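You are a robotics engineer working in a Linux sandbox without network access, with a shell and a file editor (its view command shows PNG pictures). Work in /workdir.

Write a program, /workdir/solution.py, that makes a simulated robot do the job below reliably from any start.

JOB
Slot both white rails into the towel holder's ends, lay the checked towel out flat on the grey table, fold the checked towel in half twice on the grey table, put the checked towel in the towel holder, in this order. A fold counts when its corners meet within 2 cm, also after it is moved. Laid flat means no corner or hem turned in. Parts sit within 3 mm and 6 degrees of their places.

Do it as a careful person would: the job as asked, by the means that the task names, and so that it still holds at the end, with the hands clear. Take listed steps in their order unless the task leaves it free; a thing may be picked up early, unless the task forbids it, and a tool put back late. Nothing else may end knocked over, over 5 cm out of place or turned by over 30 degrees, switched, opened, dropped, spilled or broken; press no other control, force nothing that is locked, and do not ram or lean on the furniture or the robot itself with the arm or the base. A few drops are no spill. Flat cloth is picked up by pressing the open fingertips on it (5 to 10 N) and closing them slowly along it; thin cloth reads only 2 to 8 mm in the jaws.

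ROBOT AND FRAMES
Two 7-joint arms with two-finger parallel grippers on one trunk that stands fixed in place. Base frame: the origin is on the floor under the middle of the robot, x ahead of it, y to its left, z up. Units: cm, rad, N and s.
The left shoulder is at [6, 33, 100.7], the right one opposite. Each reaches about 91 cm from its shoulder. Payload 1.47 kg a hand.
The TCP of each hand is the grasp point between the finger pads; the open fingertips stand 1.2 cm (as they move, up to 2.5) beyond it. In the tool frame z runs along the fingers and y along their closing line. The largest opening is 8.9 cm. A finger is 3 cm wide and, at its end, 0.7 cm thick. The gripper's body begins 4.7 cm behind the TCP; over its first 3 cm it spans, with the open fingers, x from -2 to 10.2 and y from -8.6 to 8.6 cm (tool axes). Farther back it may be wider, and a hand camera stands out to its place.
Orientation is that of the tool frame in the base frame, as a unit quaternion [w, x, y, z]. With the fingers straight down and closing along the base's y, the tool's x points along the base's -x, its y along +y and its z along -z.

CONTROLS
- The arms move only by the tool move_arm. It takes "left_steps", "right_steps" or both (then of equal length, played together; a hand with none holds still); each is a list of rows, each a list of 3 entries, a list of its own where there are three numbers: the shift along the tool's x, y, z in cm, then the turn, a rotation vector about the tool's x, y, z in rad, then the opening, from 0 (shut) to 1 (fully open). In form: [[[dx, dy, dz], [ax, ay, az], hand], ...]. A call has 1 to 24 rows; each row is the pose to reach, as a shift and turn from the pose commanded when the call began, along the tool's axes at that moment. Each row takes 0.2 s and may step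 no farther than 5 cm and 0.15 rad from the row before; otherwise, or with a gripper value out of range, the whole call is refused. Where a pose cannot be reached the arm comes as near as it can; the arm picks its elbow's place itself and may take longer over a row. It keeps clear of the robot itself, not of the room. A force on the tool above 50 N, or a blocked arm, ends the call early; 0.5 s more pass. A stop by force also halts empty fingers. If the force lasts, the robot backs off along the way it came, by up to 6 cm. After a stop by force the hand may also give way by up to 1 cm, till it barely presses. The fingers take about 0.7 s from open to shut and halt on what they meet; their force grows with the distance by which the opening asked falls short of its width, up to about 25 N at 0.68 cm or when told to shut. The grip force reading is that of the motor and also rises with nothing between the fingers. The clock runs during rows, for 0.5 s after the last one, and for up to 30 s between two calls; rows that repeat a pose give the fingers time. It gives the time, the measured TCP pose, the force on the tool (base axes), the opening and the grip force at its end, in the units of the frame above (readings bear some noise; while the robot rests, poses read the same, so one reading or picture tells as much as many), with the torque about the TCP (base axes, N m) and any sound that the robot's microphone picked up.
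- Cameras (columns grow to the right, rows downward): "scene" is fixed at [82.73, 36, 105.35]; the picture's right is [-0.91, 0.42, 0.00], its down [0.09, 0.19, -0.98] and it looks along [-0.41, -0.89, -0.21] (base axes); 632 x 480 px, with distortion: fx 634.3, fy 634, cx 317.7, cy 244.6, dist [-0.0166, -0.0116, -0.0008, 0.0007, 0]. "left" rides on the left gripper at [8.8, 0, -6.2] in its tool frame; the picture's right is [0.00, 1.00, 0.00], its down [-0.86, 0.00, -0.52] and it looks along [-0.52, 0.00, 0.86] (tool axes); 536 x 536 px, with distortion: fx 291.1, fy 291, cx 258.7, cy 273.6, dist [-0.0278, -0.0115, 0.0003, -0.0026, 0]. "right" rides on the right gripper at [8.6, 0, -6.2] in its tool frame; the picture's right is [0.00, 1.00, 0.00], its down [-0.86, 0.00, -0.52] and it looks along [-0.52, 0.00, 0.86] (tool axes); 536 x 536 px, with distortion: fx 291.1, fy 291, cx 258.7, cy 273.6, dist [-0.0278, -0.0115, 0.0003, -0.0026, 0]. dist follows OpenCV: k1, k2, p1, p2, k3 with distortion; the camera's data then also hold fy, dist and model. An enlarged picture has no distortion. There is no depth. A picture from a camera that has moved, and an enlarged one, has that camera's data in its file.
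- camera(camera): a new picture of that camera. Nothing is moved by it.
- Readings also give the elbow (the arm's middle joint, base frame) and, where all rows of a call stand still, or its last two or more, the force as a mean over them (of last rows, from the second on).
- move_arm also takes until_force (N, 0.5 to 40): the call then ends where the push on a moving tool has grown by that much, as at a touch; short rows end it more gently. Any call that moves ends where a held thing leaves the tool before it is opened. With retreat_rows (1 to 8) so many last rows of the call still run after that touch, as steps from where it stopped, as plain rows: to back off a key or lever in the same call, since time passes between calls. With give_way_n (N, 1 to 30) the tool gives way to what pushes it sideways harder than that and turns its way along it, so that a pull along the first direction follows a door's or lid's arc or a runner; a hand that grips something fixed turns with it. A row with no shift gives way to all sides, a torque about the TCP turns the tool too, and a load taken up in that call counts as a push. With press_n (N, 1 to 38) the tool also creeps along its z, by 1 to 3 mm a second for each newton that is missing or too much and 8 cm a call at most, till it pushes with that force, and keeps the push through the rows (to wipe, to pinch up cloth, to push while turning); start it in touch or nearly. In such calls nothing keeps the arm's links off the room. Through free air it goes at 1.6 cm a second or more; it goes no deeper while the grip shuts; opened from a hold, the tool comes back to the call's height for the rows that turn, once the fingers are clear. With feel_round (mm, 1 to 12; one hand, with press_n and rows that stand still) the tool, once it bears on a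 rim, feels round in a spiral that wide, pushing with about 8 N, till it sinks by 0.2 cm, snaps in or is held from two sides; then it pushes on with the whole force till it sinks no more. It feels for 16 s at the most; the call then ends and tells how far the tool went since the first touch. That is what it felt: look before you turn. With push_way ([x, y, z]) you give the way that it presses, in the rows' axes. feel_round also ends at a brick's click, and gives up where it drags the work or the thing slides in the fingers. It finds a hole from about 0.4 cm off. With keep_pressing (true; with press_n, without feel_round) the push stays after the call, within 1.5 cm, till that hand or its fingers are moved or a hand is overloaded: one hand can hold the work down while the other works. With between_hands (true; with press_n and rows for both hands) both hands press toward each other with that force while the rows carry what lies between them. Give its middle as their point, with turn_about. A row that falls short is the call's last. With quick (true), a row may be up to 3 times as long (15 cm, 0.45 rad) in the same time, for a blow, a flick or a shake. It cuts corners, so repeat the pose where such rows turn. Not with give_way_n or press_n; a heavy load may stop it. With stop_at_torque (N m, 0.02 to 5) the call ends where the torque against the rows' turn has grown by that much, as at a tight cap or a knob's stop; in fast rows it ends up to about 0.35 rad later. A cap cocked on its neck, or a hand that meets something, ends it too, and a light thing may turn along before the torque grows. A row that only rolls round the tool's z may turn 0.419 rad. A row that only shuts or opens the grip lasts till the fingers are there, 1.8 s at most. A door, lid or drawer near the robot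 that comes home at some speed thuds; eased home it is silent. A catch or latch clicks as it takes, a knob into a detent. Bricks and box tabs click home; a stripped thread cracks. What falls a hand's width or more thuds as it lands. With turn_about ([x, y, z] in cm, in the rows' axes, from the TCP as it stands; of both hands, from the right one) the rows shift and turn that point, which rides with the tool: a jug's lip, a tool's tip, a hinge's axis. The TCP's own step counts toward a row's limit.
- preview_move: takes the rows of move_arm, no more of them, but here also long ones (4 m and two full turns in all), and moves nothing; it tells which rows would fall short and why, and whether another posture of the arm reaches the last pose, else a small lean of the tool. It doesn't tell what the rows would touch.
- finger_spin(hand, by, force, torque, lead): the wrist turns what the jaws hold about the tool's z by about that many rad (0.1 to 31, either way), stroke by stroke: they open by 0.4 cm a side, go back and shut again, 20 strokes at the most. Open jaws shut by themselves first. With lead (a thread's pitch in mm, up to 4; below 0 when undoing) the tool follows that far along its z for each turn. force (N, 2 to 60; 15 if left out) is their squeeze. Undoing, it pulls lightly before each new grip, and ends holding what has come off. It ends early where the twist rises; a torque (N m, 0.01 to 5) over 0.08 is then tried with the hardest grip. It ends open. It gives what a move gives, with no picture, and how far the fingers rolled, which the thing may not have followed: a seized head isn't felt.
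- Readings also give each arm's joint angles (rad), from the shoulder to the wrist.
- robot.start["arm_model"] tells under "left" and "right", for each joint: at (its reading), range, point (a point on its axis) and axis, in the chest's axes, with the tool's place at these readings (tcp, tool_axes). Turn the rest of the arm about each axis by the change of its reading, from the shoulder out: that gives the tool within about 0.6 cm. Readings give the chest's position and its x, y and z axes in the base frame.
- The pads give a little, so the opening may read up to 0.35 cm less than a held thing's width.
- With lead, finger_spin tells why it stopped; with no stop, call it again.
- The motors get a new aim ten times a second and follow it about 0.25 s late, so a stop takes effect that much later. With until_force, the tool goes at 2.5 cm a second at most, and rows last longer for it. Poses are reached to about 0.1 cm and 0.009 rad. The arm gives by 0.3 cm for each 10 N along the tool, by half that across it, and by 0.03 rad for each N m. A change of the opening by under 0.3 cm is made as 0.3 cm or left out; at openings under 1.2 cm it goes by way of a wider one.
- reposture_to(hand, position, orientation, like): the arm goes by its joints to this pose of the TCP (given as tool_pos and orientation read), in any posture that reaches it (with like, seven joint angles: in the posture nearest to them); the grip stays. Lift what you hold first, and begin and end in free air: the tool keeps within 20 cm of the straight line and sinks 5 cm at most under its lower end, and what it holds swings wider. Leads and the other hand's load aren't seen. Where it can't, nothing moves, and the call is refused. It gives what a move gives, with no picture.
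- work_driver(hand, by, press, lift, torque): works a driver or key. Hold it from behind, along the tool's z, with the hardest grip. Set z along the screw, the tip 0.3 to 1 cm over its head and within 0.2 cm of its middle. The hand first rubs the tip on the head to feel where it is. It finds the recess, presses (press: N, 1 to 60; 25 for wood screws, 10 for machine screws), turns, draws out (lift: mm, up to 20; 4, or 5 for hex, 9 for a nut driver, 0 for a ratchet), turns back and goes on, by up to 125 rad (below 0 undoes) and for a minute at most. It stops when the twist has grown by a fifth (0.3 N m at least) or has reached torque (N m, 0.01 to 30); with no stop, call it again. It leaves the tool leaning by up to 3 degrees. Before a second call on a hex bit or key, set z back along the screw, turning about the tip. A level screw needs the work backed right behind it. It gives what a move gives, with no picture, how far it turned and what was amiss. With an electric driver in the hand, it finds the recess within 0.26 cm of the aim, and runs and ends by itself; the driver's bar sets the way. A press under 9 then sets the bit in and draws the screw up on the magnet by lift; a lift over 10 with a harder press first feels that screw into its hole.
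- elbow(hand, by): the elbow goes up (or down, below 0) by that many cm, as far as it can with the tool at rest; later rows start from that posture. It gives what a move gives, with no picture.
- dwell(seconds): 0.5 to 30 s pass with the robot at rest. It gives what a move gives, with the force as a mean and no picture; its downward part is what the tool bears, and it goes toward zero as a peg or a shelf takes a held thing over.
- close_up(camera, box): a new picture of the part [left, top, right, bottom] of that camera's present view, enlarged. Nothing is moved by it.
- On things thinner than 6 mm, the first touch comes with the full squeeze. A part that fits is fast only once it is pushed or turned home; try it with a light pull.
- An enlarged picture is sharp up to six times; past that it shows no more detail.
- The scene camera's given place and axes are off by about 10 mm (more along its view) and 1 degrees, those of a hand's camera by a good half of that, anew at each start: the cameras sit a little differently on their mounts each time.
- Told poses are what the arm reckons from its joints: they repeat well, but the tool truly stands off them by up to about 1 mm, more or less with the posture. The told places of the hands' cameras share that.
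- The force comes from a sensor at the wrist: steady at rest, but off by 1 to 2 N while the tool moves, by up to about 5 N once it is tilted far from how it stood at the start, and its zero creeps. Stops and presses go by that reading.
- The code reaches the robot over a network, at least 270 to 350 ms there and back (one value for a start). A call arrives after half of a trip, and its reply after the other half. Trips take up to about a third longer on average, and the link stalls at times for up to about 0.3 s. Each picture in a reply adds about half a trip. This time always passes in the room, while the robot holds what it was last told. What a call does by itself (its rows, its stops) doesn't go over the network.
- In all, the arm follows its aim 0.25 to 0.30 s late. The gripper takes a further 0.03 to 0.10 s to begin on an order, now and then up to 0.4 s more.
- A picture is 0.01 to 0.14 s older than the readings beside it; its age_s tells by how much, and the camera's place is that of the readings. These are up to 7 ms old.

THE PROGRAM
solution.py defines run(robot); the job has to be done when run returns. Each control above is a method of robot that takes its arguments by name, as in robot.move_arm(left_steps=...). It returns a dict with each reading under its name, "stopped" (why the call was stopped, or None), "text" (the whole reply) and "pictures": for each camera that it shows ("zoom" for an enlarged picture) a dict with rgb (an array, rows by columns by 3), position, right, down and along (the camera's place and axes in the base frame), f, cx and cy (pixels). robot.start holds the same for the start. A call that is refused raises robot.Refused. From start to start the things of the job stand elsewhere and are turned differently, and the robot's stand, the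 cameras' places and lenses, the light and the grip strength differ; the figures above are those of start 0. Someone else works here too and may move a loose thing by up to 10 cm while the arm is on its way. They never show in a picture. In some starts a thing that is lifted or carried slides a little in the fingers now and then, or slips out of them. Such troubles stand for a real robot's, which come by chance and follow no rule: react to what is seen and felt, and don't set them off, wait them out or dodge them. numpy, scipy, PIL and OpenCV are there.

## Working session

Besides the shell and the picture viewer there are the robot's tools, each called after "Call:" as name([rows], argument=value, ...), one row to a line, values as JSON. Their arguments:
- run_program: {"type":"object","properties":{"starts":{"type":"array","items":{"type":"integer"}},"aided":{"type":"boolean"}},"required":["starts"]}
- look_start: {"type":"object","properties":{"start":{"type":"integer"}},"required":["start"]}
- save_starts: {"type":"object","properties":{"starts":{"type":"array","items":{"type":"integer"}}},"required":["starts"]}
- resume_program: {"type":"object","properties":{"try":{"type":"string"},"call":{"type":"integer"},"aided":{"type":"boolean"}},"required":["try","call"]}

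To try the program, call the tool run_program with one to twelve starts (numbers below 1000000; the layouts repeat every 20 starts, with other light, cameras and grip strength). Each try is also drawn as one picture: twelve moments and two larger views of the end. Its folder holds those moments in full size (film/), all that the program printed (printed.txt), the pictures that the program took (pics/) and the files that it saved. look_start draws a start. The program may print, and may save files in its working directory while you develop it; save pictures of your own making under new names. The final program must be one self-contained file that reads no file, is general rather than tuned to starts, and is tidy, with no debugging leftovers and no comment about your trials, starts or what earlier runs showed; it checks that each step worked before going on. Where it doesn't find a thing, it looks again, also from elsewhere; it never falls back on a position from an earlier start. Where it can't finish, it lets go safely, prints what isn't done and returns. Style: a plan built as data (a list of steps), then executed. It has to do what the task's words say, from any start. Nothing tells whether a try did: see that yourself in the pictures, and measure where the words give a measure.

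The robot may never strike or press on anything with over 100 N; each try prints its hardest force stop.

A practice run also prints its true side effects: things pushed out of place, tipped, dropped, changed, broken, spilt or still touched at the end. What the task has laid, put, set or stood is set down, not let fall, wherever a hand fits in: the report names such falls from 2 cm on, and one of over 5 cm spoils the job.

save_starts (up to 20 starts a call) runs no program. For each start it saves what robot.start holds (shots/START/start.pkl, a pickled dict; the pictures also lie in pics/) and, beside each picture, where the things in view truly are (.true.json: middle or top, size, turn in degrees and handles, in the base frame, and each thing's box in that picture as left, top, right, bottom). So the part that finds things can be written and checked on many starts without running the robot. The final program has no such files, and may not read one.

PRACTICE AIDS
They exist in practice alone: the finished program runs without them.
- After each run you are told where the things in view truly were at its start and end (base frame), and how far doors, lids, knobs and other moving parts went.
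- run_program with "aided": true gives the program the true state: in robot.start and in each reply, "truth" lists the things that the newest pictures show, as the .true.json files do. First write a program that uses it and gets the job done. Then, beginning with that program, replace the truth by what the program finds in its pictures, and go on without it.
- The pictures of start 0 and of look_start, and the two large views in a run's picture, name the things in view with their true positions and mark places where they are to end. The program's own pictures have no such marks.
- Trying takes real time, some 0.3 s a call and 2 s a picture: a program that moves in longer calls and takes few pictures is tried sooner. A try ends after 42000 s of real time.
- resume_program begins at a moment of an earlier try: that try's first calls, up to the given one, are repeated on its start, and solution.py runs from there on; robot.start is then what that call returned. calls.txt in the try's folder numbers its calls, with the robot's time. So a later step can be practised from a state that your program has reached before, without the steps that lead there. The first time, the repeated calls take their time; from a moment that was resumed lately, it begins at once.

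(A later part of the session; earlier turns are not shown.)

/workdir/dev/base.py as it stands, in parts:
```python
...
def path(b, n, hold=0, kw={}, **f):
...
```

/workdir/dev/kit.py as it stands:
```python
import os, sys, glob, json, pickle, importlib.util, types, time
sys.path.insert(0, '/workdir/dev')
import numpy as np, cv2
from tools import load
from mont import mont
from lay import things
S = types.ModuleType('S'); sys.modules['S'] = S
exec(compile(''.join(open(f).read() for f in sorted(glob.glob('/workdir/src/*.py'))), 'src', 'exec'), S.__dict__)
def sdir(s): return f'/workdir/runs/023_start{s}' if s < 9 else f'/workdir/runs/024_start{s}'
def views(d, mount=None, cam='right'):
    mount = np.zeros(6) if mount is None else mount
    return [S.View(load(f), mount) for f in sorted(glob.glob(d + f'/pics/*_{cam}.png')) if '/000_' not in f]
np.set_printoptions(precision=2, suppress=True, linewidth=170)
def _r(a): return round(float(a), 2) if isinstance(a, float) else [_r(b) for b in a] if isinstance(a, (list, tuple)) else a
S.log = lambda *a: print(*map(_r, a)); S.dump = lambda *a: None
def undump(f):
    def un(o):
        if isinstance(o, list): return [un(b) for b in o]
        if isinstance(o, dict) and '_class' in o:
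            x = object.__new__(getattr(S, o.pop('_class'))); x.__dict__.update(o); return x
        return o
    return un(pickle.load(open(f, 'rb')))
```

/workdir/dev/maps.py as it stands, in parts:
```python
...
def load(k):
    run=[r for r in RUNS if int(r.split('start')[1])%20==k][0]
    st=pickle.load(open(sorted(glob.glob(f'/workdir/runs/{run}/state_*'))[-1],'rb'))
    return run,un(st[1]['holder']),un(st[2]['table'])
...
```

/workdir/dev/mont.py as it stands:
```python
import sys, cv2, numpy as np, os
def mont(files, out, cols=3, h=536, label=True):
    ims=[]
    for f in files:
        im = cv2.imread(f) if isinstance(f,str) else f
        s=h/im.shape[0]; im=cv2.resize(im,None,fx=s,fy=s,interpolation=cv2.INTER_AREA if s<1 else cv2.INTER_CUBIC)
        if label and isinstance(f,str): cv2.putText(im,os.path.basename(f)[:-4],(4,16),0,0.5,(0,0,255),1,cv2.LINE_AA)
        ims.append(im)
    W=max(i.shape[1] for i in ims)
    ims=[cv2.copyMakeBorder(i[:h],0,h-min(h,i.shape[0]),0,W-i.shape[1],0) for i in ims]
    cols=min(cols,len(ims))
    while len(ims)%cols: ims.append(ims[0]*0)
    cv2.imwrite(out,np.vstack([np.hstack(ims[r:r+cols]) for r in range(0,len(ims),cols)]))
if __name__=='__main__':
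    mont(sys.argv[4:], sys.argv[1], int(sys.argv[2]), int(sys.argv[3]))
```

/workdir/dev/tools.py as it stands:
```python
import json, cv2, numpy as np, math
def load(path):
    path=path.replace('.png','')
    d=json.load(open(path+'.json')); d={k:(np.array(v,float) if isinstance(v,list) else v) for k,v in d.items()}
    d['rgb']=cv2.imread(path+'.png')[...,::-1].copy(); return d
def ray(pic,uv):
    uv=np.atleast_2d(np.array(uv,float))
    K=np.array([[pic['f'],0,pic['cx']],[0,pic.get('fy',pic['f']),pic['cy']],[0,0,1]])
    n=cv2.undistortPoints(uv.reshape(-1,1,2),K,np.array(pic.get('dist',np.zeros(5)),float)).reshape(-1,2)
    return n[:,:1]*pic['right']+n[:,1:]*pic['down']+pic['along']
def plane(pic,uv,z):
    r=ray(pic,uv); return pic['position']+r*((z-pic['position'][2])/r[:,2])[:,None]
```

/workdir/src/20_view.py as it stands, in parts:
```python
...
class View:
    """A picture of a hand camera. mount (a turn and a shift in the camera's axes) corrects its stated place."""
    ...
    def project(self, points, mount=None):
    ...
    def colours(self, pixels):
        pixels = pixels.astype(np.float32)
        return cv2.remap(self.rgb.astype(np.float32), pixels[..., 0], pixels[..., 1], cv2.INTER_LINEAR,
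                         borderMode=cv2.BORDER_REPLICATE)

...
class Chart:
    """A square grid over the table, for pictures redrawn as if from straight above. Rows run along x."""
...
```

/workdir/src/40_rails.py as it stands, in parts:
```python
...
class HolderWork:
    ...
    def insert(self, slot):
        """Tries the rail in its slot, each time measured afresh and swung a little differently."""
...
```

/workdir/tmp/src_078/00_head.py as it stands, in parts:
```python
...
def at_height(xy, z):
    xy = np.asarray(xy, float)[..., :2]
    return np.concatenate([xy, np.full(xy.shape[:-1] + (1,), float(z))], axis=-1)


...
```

```bash
cd /workdir && sed -n '/pinch its middle/,$p' runs/081_start253/log.txt | cut -c1-260 | head -60; tail -30 runs/081_start253/printed.txt; grep -n "4[01][0-9]\.[0-9]" runs/081_start253/calls.txt | cut -c1-200 | head -20; ls runs/081_start253
```

```text
STEP pinch its middle 388.1
crease [ 52.05 -22.34] -6.13 skew -6.16
pinch [['left', array([53.73, -7.71, 74.15]), 0.36, 6.7, array([ 0.01, -0.  ])], ['right', array([ 50.49, -37.21,  74.13]), 0.31, 8.2, array([ 0.01, -0.  ])]]
   TRUTH [[19.7, -19.4, 0.1], [23.4, 14.2, 0.1], [-19.7, 19.2, 0.1], [-23.5, -14.0, 0.1]] [ 52.08 -22.1 ] 0.93 76.7 pairs [43.5 43.4 33.8 33.4 55.2 54.7]
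STEP fold it in half 407.2
spot [ 45.   -22.24] 0.0 19.61 [2.5, 1.5, 2.5] [74. 31. 33. 27. 74. 62.]
spot [ 41.   -22.24] 0.0 24.14 [2.5, 1.5, 2.5] [71. 27. 30. 23. 71. 58.]
spot [ 45.   -21.24] 8.0 25.2 [1.5, 1.5, 1.5] [72. 31. 30. 26. 70. 64.]
spot [ 49.   -22.24] 0.0 25.86 [2.5, 1.5, 2.5] [77. 35. 35. 31. 77. 66.]
spot [ 49.   -21.24] 8.0 28.07 [2.0, 1.0, 2.0] [75. 35. 33. 30. 73. 68.]
spot [ 41.   -22.24] -8.0 31.69 [2.5, 1.5, 2.5] [72. 28. 34. 25. 74. 56.]
spot [ 45.   -22.24] -8.0 33.18 [2.0, 1.8, 2.0] [75. 32. 36. 29. 77. 60.]
spot [ 53.   -21.24] 4.0 33.61 [2.0, 1.5, 2.0] [78. 39. 37. 34. 79. 71.]
spot [ 41.   -22.24] 8.0 35.27 [1.8, 1.0, 2.0] [70. 27. 27. 22. 67. 60.]
spot [ 37.   -22.24] 0.0 37.57 [2.5, 2.12, 2.5] [69. 24. 28. 19. 67. 54.]
spot [ 57.   -20.24] 8.0 39.9 [2.0, 1.5, 2.0] [80. 43. 39. 37. 80. 76.]
spot [ 49.   -23.24] -8.0 44.31 [2.24, 1.5, 2.24] [78. 35. 38. 33. 81. 64.]
landing [ 45.   -22.24] 0.0 0.6
  moved 411.9 [['left', array([53.64, -7.52, 99.91]), 0.25], ['right', array([ 50.45, -37.23, 100.17]), 0.31]]
   TRUTH [[-1.6, -16.9, 4.2], [2.9, 16.4, 3.7], [1.2, 16.8, 4.0], [-2.4, -16.2, 4.1]] [ 51.72 -22.17] 0.05 101.8 pairs [ 1.1  1.8 33.6 33.2 33.8 33. ]
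  moved 416.6 [['left', array([ 70.24,  -7.33, 100.73]), 0.25], ['right', array([ 70.18, -37.01, 100.77]), 0.31]]
  moved 422.3 [['left', array([46.68, -7.39, 77.35]), 0.25], ['right', array([ 46.95, -37.01,  77.42]), 0.25]]
hover [[1.23, 0.46, -0.38, 2.12, -0.97, 0.36, 0.23], [-0.33, 0.13, 0.12, 2.92, -0.21, -0.51, 1.58]] [[13.6, 17.09, 124.7], [14.8, -35.3, 129.0]]
   TRUTH [[0.4, -17.0, 0.3], [0.3, 16.7, 0.2], [-0.5, 16.9, 0.1], [-0.1, -16.5, 0.1]] [ 63.12 -21.77] 0.41 78.9 pairs [ 0.7  0.8 33.7 33.4 33.9 33.2]
laid [[1.49, 0.36, -0.37, 2.31, -1.1, 0.47, 0.57], [0.88, 1.03, -1.2, 3.16, -0.74, -1.47, 2.29]]
   TRUTH [[-0.0, -17.1, 0.3], [0.1, 16.7, 0.3], [-0.0, 16.9, 0.1], [-0.0, -16.5, 0.1]] [ 55.72 -22.  ] 0.51 76.4 pairs [ 0.6  0.3 33.8 33.4 34.  33.2]
SHORT 429.7 1 5 0.8 ['right hand out of reach, approached as far as the arm can: row 2 (row 2: the arm would meet the other arm; short by 0.8 cm and 0.0 rad)'] [[1.95, 0.41, -0.82, 2.37, -0.82, 0.37, 0.39], [0.94, 1.15, -1.27, 3.16, -0.79, -1.55, 2.39]]
SHORT 430.8 0 3 1.43 ['right hand out of reach, approached as far as the arm can: row 1 (row 1: the arm would meet the other arm; short by 1.5 cm and 0.0 rad)'] [[1.96, 0.39, -0.81, 2.37, -0.82, 0.39, 0.38], [0.94, 1.17, -1.28, 3.16, -0.79, -1.57, 2.4]]
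SHORT 431.8 0 2 2.24 ['left hand out of reach, approached as far as the arm can: row 1 (row 1: the arm would meet the other arm; short by 1.0 cm and 0.0 rad)', 'right hand out of reach, approached as far as the arm can: row 1 (row 1: joint 4 at its end (1 is a
TROUBLE Trouble('stopped in row 1 (left hand): the arm was blocked (arm near the other arm); the commanded pose is now the measured one')
STEP take the towel by a corner 434.8
SHORT 435.9 0 18 3.78 ['left hand out of reach, approached as far as the arm can: row 1 (row 1: the arm would meet the other arm; short by 3.8 cm and 0.0 rad)'] [[1.96, 0.39, -0.81, 2.37, -0.82, 0.39, 0.38]]
REPOSTURE left 435.9 [31.2  -7.4  79.08] [1.96, 0.39, -0.81, 2.37, -0.82, 0.39, 0.38]
   -> 439.3 [ 27.98  38.   108.05] [-0.2, -0.87, -0.01, 2.4, -0.01, 1.61, -0.21]
SHORT 440.9 1 11 0.78 ['right hand out of reach, approached as far as the arm can: row 2 (row 2: joint 7 at its end (1 is at the shoulder); short by 0.7 cm and 0.017 rad)'] [[1.65, 0.92, -2.06, 2.96, -1.57, -0.92, 3.06]]
SHORT 442.2 0 11 4.51 ['right hand out of reach, approached as far as the arm can: row 1 (row 1: joint 7 at its end (1 is at the shoulder); short by 4.3 cm and 0.052 rad)'] [[1.65, 0.93, -2.06, 2.96, -1.58, -0.92, 3.07]]
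SHORT 443.3 0 17 3.33 ['right hand out of reach, approached as far as the arm can: row 1 (row 1: joint 7 at its end (1 is at the shoulder); short by 3.3 cm and 0.0 rad)'] [[1.64, 0.93, -2.06, 2.96, -1.58, -0.92, 3.07]]
REPOSTURE right 443.3 [ 35.59 -33.3   84.34] [1.64, 0.93, -2.06, 2.96, -1.58, -0.92, 3.07]
   -> 448.6 [ 20.96 -66.01 108.02] [-0.26, -0.53, -0.67, 2.09, -0.32, 1.49, -0.83]
cloth [ 44.3 -22.3] 798.31 [0.2, 0.3, 0.5, 0.5]
grip left 1.29 [52.66 -7.13] 1.63 2.41
pinch [['left', array([52.78, -7.27, 74.23]), 0.39, 6.9, array([ 0.01, -0.  ])]]
STEP take the opposite corner 474.0
  moved 479.5 [['left', array([ 37.61, -29.95, 131.69]), 0.39]]
  moved 487.8 [['left', array([ 37.07, -36.78, 131.41]), 0.39]]
  moved 492.9 [['left', array([ 57.24,  -3.36, 102.03]), 0.36]]
   TRUTH [[0.4, 1.3, 0.1], [-0.3, 2.9, 26.5], [-1.0, 2.9, 26.2], [0.8, -7.2, 0.2]] [56.97 -4.42] 0.12 103.5 pairs [ 8.5  0.8 26.5 28.  26.2 28.2]
tail [48.5  -9.31] 1.28 10.56
grip right 3.79 [ 52.73 -11.26] 0.77 1.72
pinch [['right', array([ 53.02, -11.21,  74.62]), 0.45, 7.7, array([0.01, 0.  ])]]
SHORT 511.7 0 6 0.37 ['right hand out of reach, approached as far as the arm can: row 2 (row 2: the arm would meet the other arm; short by 2.4 cm and 0.0 rad)'] [[0.05, 0.41, 0.4, 2.05, -0.24, 0.72, 2.97]]
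SHORT 512.8 0 5 2.79 ['right hand out of reach, approached as far as the arm can: row 1 (row 1: the arm would meet the other arm; short by 2.8 cm and 0.0 rad)'] [[0.05, 0.41, 0.4, 2.05, -0.24, 0.72, 2.97]]
TROUBLE OutOfReach('right hand out of reach, approached as far as the arm can: row 1 (row 1: the arm would meet the other arm; short by 2.8 cm and 0.0 rad)')
  moved 523.9 [['right', array([ 52.88, -15.01,  76.62]), 0.39]]
STEP take the towel by a corner 531.9
cloth [51.33 -8.14] 294.41 [1.3, 2.0, 2.1, 2.8]
grip left 3.06 [ 50.61 -17.33] 0.81 3.91
pinch [['left', array([ 50.82, -17.44,  74.75]), 0.53, 7.1, array([ 0.01, -0.  ])]]
STEP take the opposite corner 558.5
  moved 566.0 [['left', array([ 37.27, -29.85, 131.85]), 0.2]]
Could not fold it in half: stopped in row 1 (left hand): the arm was blocked (arm near the other arm); the commanded pose is now the measured one.
Could not take the opposite corner: right hand out of reach, approached as far as the arm can: row 1 (row 1: the arm would meet the other arm; short by 2.8 cm and 0.0 rad).
Could not take the opposite corner: the towel does not hang from a corner.
time cap
143:143 407.2 s move_arm
144:144 407.5 s camera
145:145 408.7 s preview_move
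146:146 411.9 s move_arm
147:147 412.2 s camera
148:148 416.6 s move_arm
calls.txt
dump_01_examine.pkl
dump_02_examine.pkl
dump_03_cloth.pkl
dump_04_cloth.pkl
dump_05_cloth.pkl
dump_06_cloth.pkl
dump_07_cloth.pkl
dump_08_cloth.pkl
dump_09_cloth.pkl
dump_10_cloth.pkl
dump_11_cloth.pkl
dump_12_cloth.pkl
dump_13_cloth.pkl
dump_14_cloth.pkl
film
film.png
log.txt
pics
printed.txt
solution.py
state_0000.0.pkl
state_0006.6.pkl
state_0029.5.pkl
state_0034.3.pkl
state_0075.2.pkl
state_0116.4.pkl
state_0124.3.pkl
state_0151.3.pkl
state_0211.2.pkl
state_0257.3.pkl
state_0279.3.pkl
state_0388.1.pkl
state_0407.2.pkl
state_0434.8.pkl
state_0474.0.pkl
state_0531.9.pkl
state_0558.5.pkl
```

```bash
cd /workdir && ls runs/081_start253/pics | tr '\n' ' '; ls runs/081_start253/film; python3 - <<'EOF'
import cv2,glob,numpy as np
fs=sorted(glob.glob('/workdir/runs/081_start253/film/*.png'))
print(fs[-5:])
ims=[cv2.resize(cv2.imread(f),(632,480)) for f in fs[-6:]]
cv2.imwrite('/workdir/tmp/m.png',np.vstack([np.hstack(ims[:3]),np.hstack(ims[3:])]))
EOF
```

```text
000_left.json 000_left.png 000_right.json 000_right.png 000_scene.json 000_scene.png 005_right.json 005_right.png 008_right.json 008_right.png 011_right.json 011_right.png 013_right.json 013_right.png 016_right.json 016_right.png 018_right.json 018_right.png 021_right.json 021_right.png 024_right.json 024_right.png 026_right.json 026_right.png 029_right.json 029_right.png 038_right.json 038_right.png 047_right.json 047_right.png 050_right.json 050_right.png 052_right.json 052_right.png 055_right.json 055_right.png 064_right.json 064_right.png 073_right.json 073_right.png 075_right.json 075_right.png 078_right.json 078_right.png 080_right.json 080_right.png 097_right.json 097_right.png 107_right.json 107_right.png 123_right.json 123_right.png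 142_right.json 142_right.png 157_scene.json 157_scene.png 162_right.json 162_right.png 173_right.json 173_right.png 175_right.json 175_right.png 181_scene.json 181_scene.png 184_scene.json 184_scene.png 187_scene.json 187_scene.png 189_scene.json 189_scene.png 206_right.json 206_right.png 218_right.json 218_right.png 236_right.json 236_right.png 249_right.json 249_right.png 00_0s.png
01_26s.png
02_63s.png
03_93s.png
04_124s.png
05_161s.png
06_228s.png
07_293s.png
08_361s.png
09_412s.png
10_537s.png
11_621s.png
['/workdir/runs/081_start253/film/07_293s.png', '/workdir/runs/081_start253/film/08_361s.png', '/workdir/runs/081_start253/film/09_412s.png', '/workdir/runs/081_start253/film/10_537s.png', '/workdir/runs/081_start253/film/11_621s.png']
```

View /workdir/tmp/m.png

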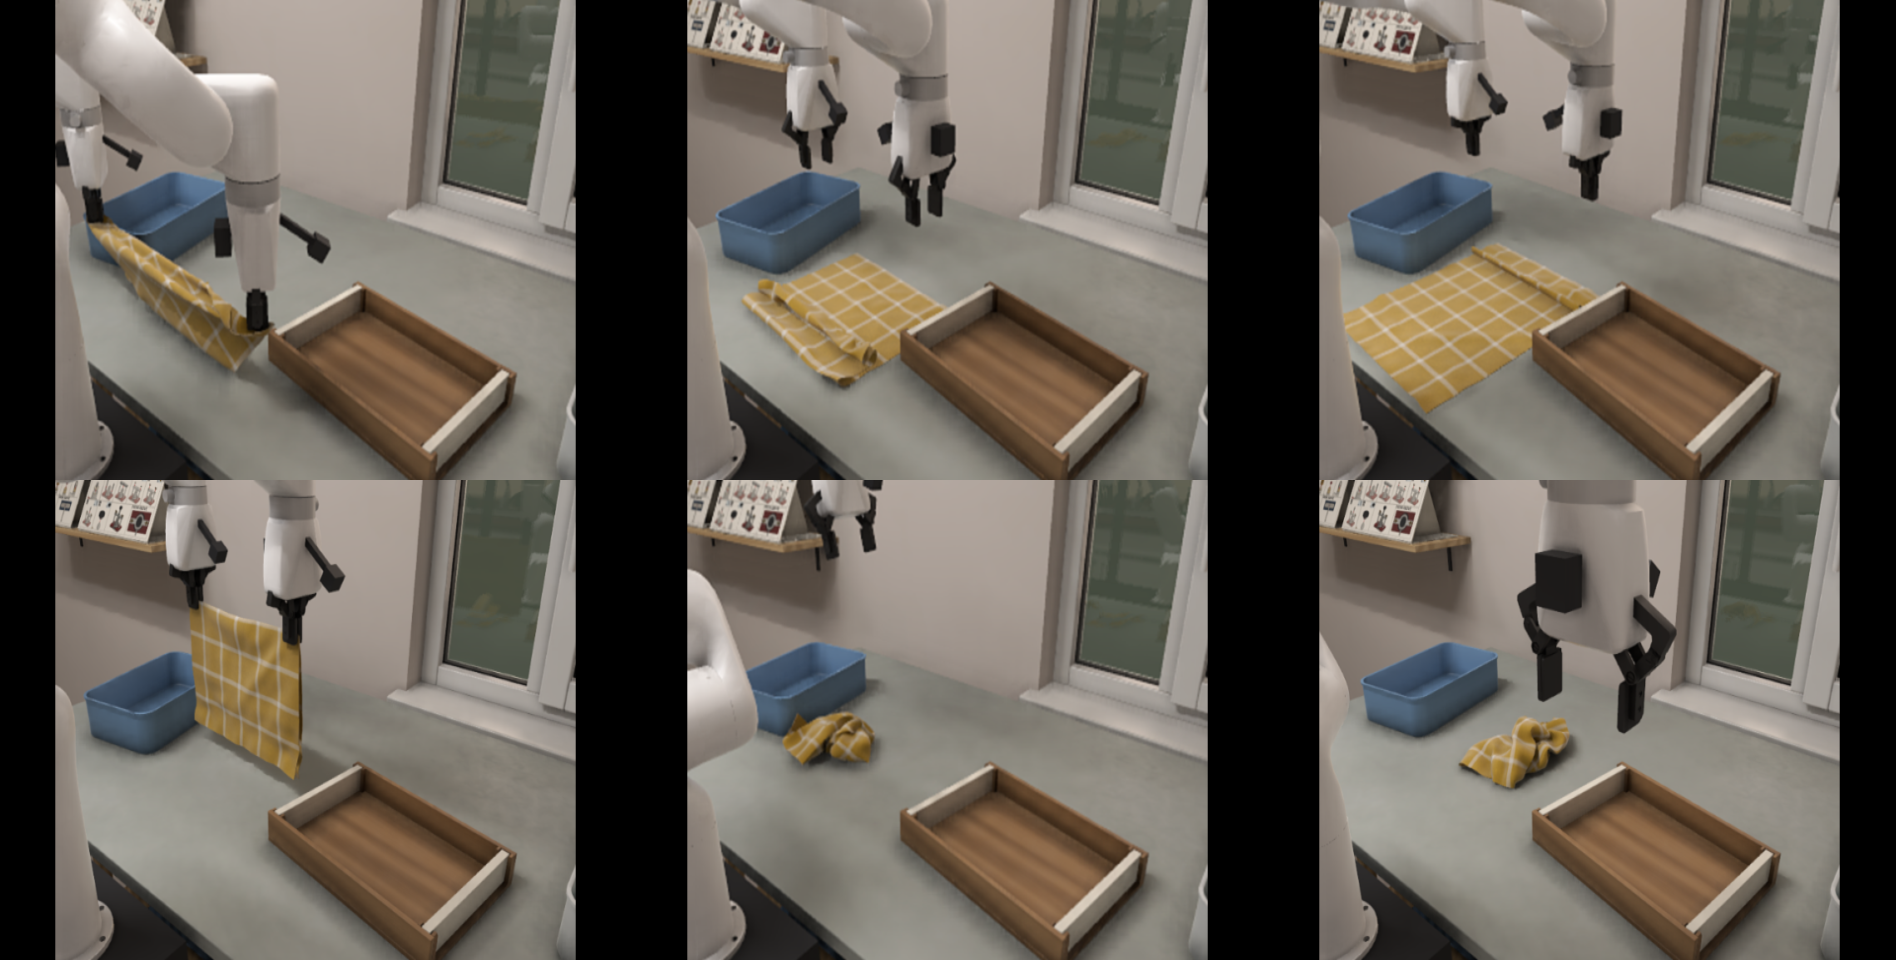

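```bash
cd /workdir && python3 - <<'EOF'
import sys; sys.path.insert(0,'dev')
from kit import *
ims=[]
for n in (175,206,218,236):
    v=S.View(load(f'/workdir/runs/081_start253/pics/{n}_right.png'),np.zeros(6))
    ch=S.Chart((50,-5),36,0.15); px=v.project(S.at_height(ch.points,82.5)); im=v.colours(px).astype(np.uint8)[::-1,::-1,::-1].copy()
    cv2.putText(im,str(n),(5,20),0,.7,(0,0,255),2); ims.append(im)
cv2.imwrite('/workdir/tmp/m.png',np.hstack(ims))
EOF
sed -n 150,200p runs/081_start253/calls.txt | tr '\n' ';'
```

```text
150 422.6 s camera;151 426.2 s move_arm;152 426.5 s camera;153 427.9 s move_arm;154 429.7 s move_arm;155 430.8 s move_arm;156 431.8 s move_arm;157 432.7 s move_arm;158 434.0 s move_arm;159 434.8 s move_arm;160 435.9 s move_arm;161 439.3 s reposture_to;162 440.9 s move_arm;163 442.2 s move_arm;164 443.3 s move_arm;165 448.6 s reposture_to;166 452.7 s move_arm;167 453.0 s camera;168 457.8 s move_arm;169 461.6 s move_arm;170 465.7 s move_arm;171 474.0 s move_arm;172 479.5 s move_arm;173 483.9 s move_arm;174 485.7 s dwell;175 487.8 s move_arm;176 492.9 s move_arm;177 497.1 s move_arm;178 497.4 s camera;179 499.9 s move_arm;180 504.3 s move_arm;181 507.9 s move_arm;182 509.4 s move_arm;183 510.4 s move_arm;184 511.7 s move_arm;185 512.8 s move_arm;186 513.8 s move_arm;187 514.9 s move_arm;188 518.5 s move_arm;189 523.9 s move_arm;190 525.4 s move_arm;191 527.0 s move_arm;192 531.9 s move_arm;193 536.5 s move_arm;194 536.8 s camera;195 540.9 s move_arm;196 545.6 s move_arm;197 550.2 s move_arm;198 558.5 s move_arm;199 564.1 s move_arm;200 566.0 s move_arm;
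```

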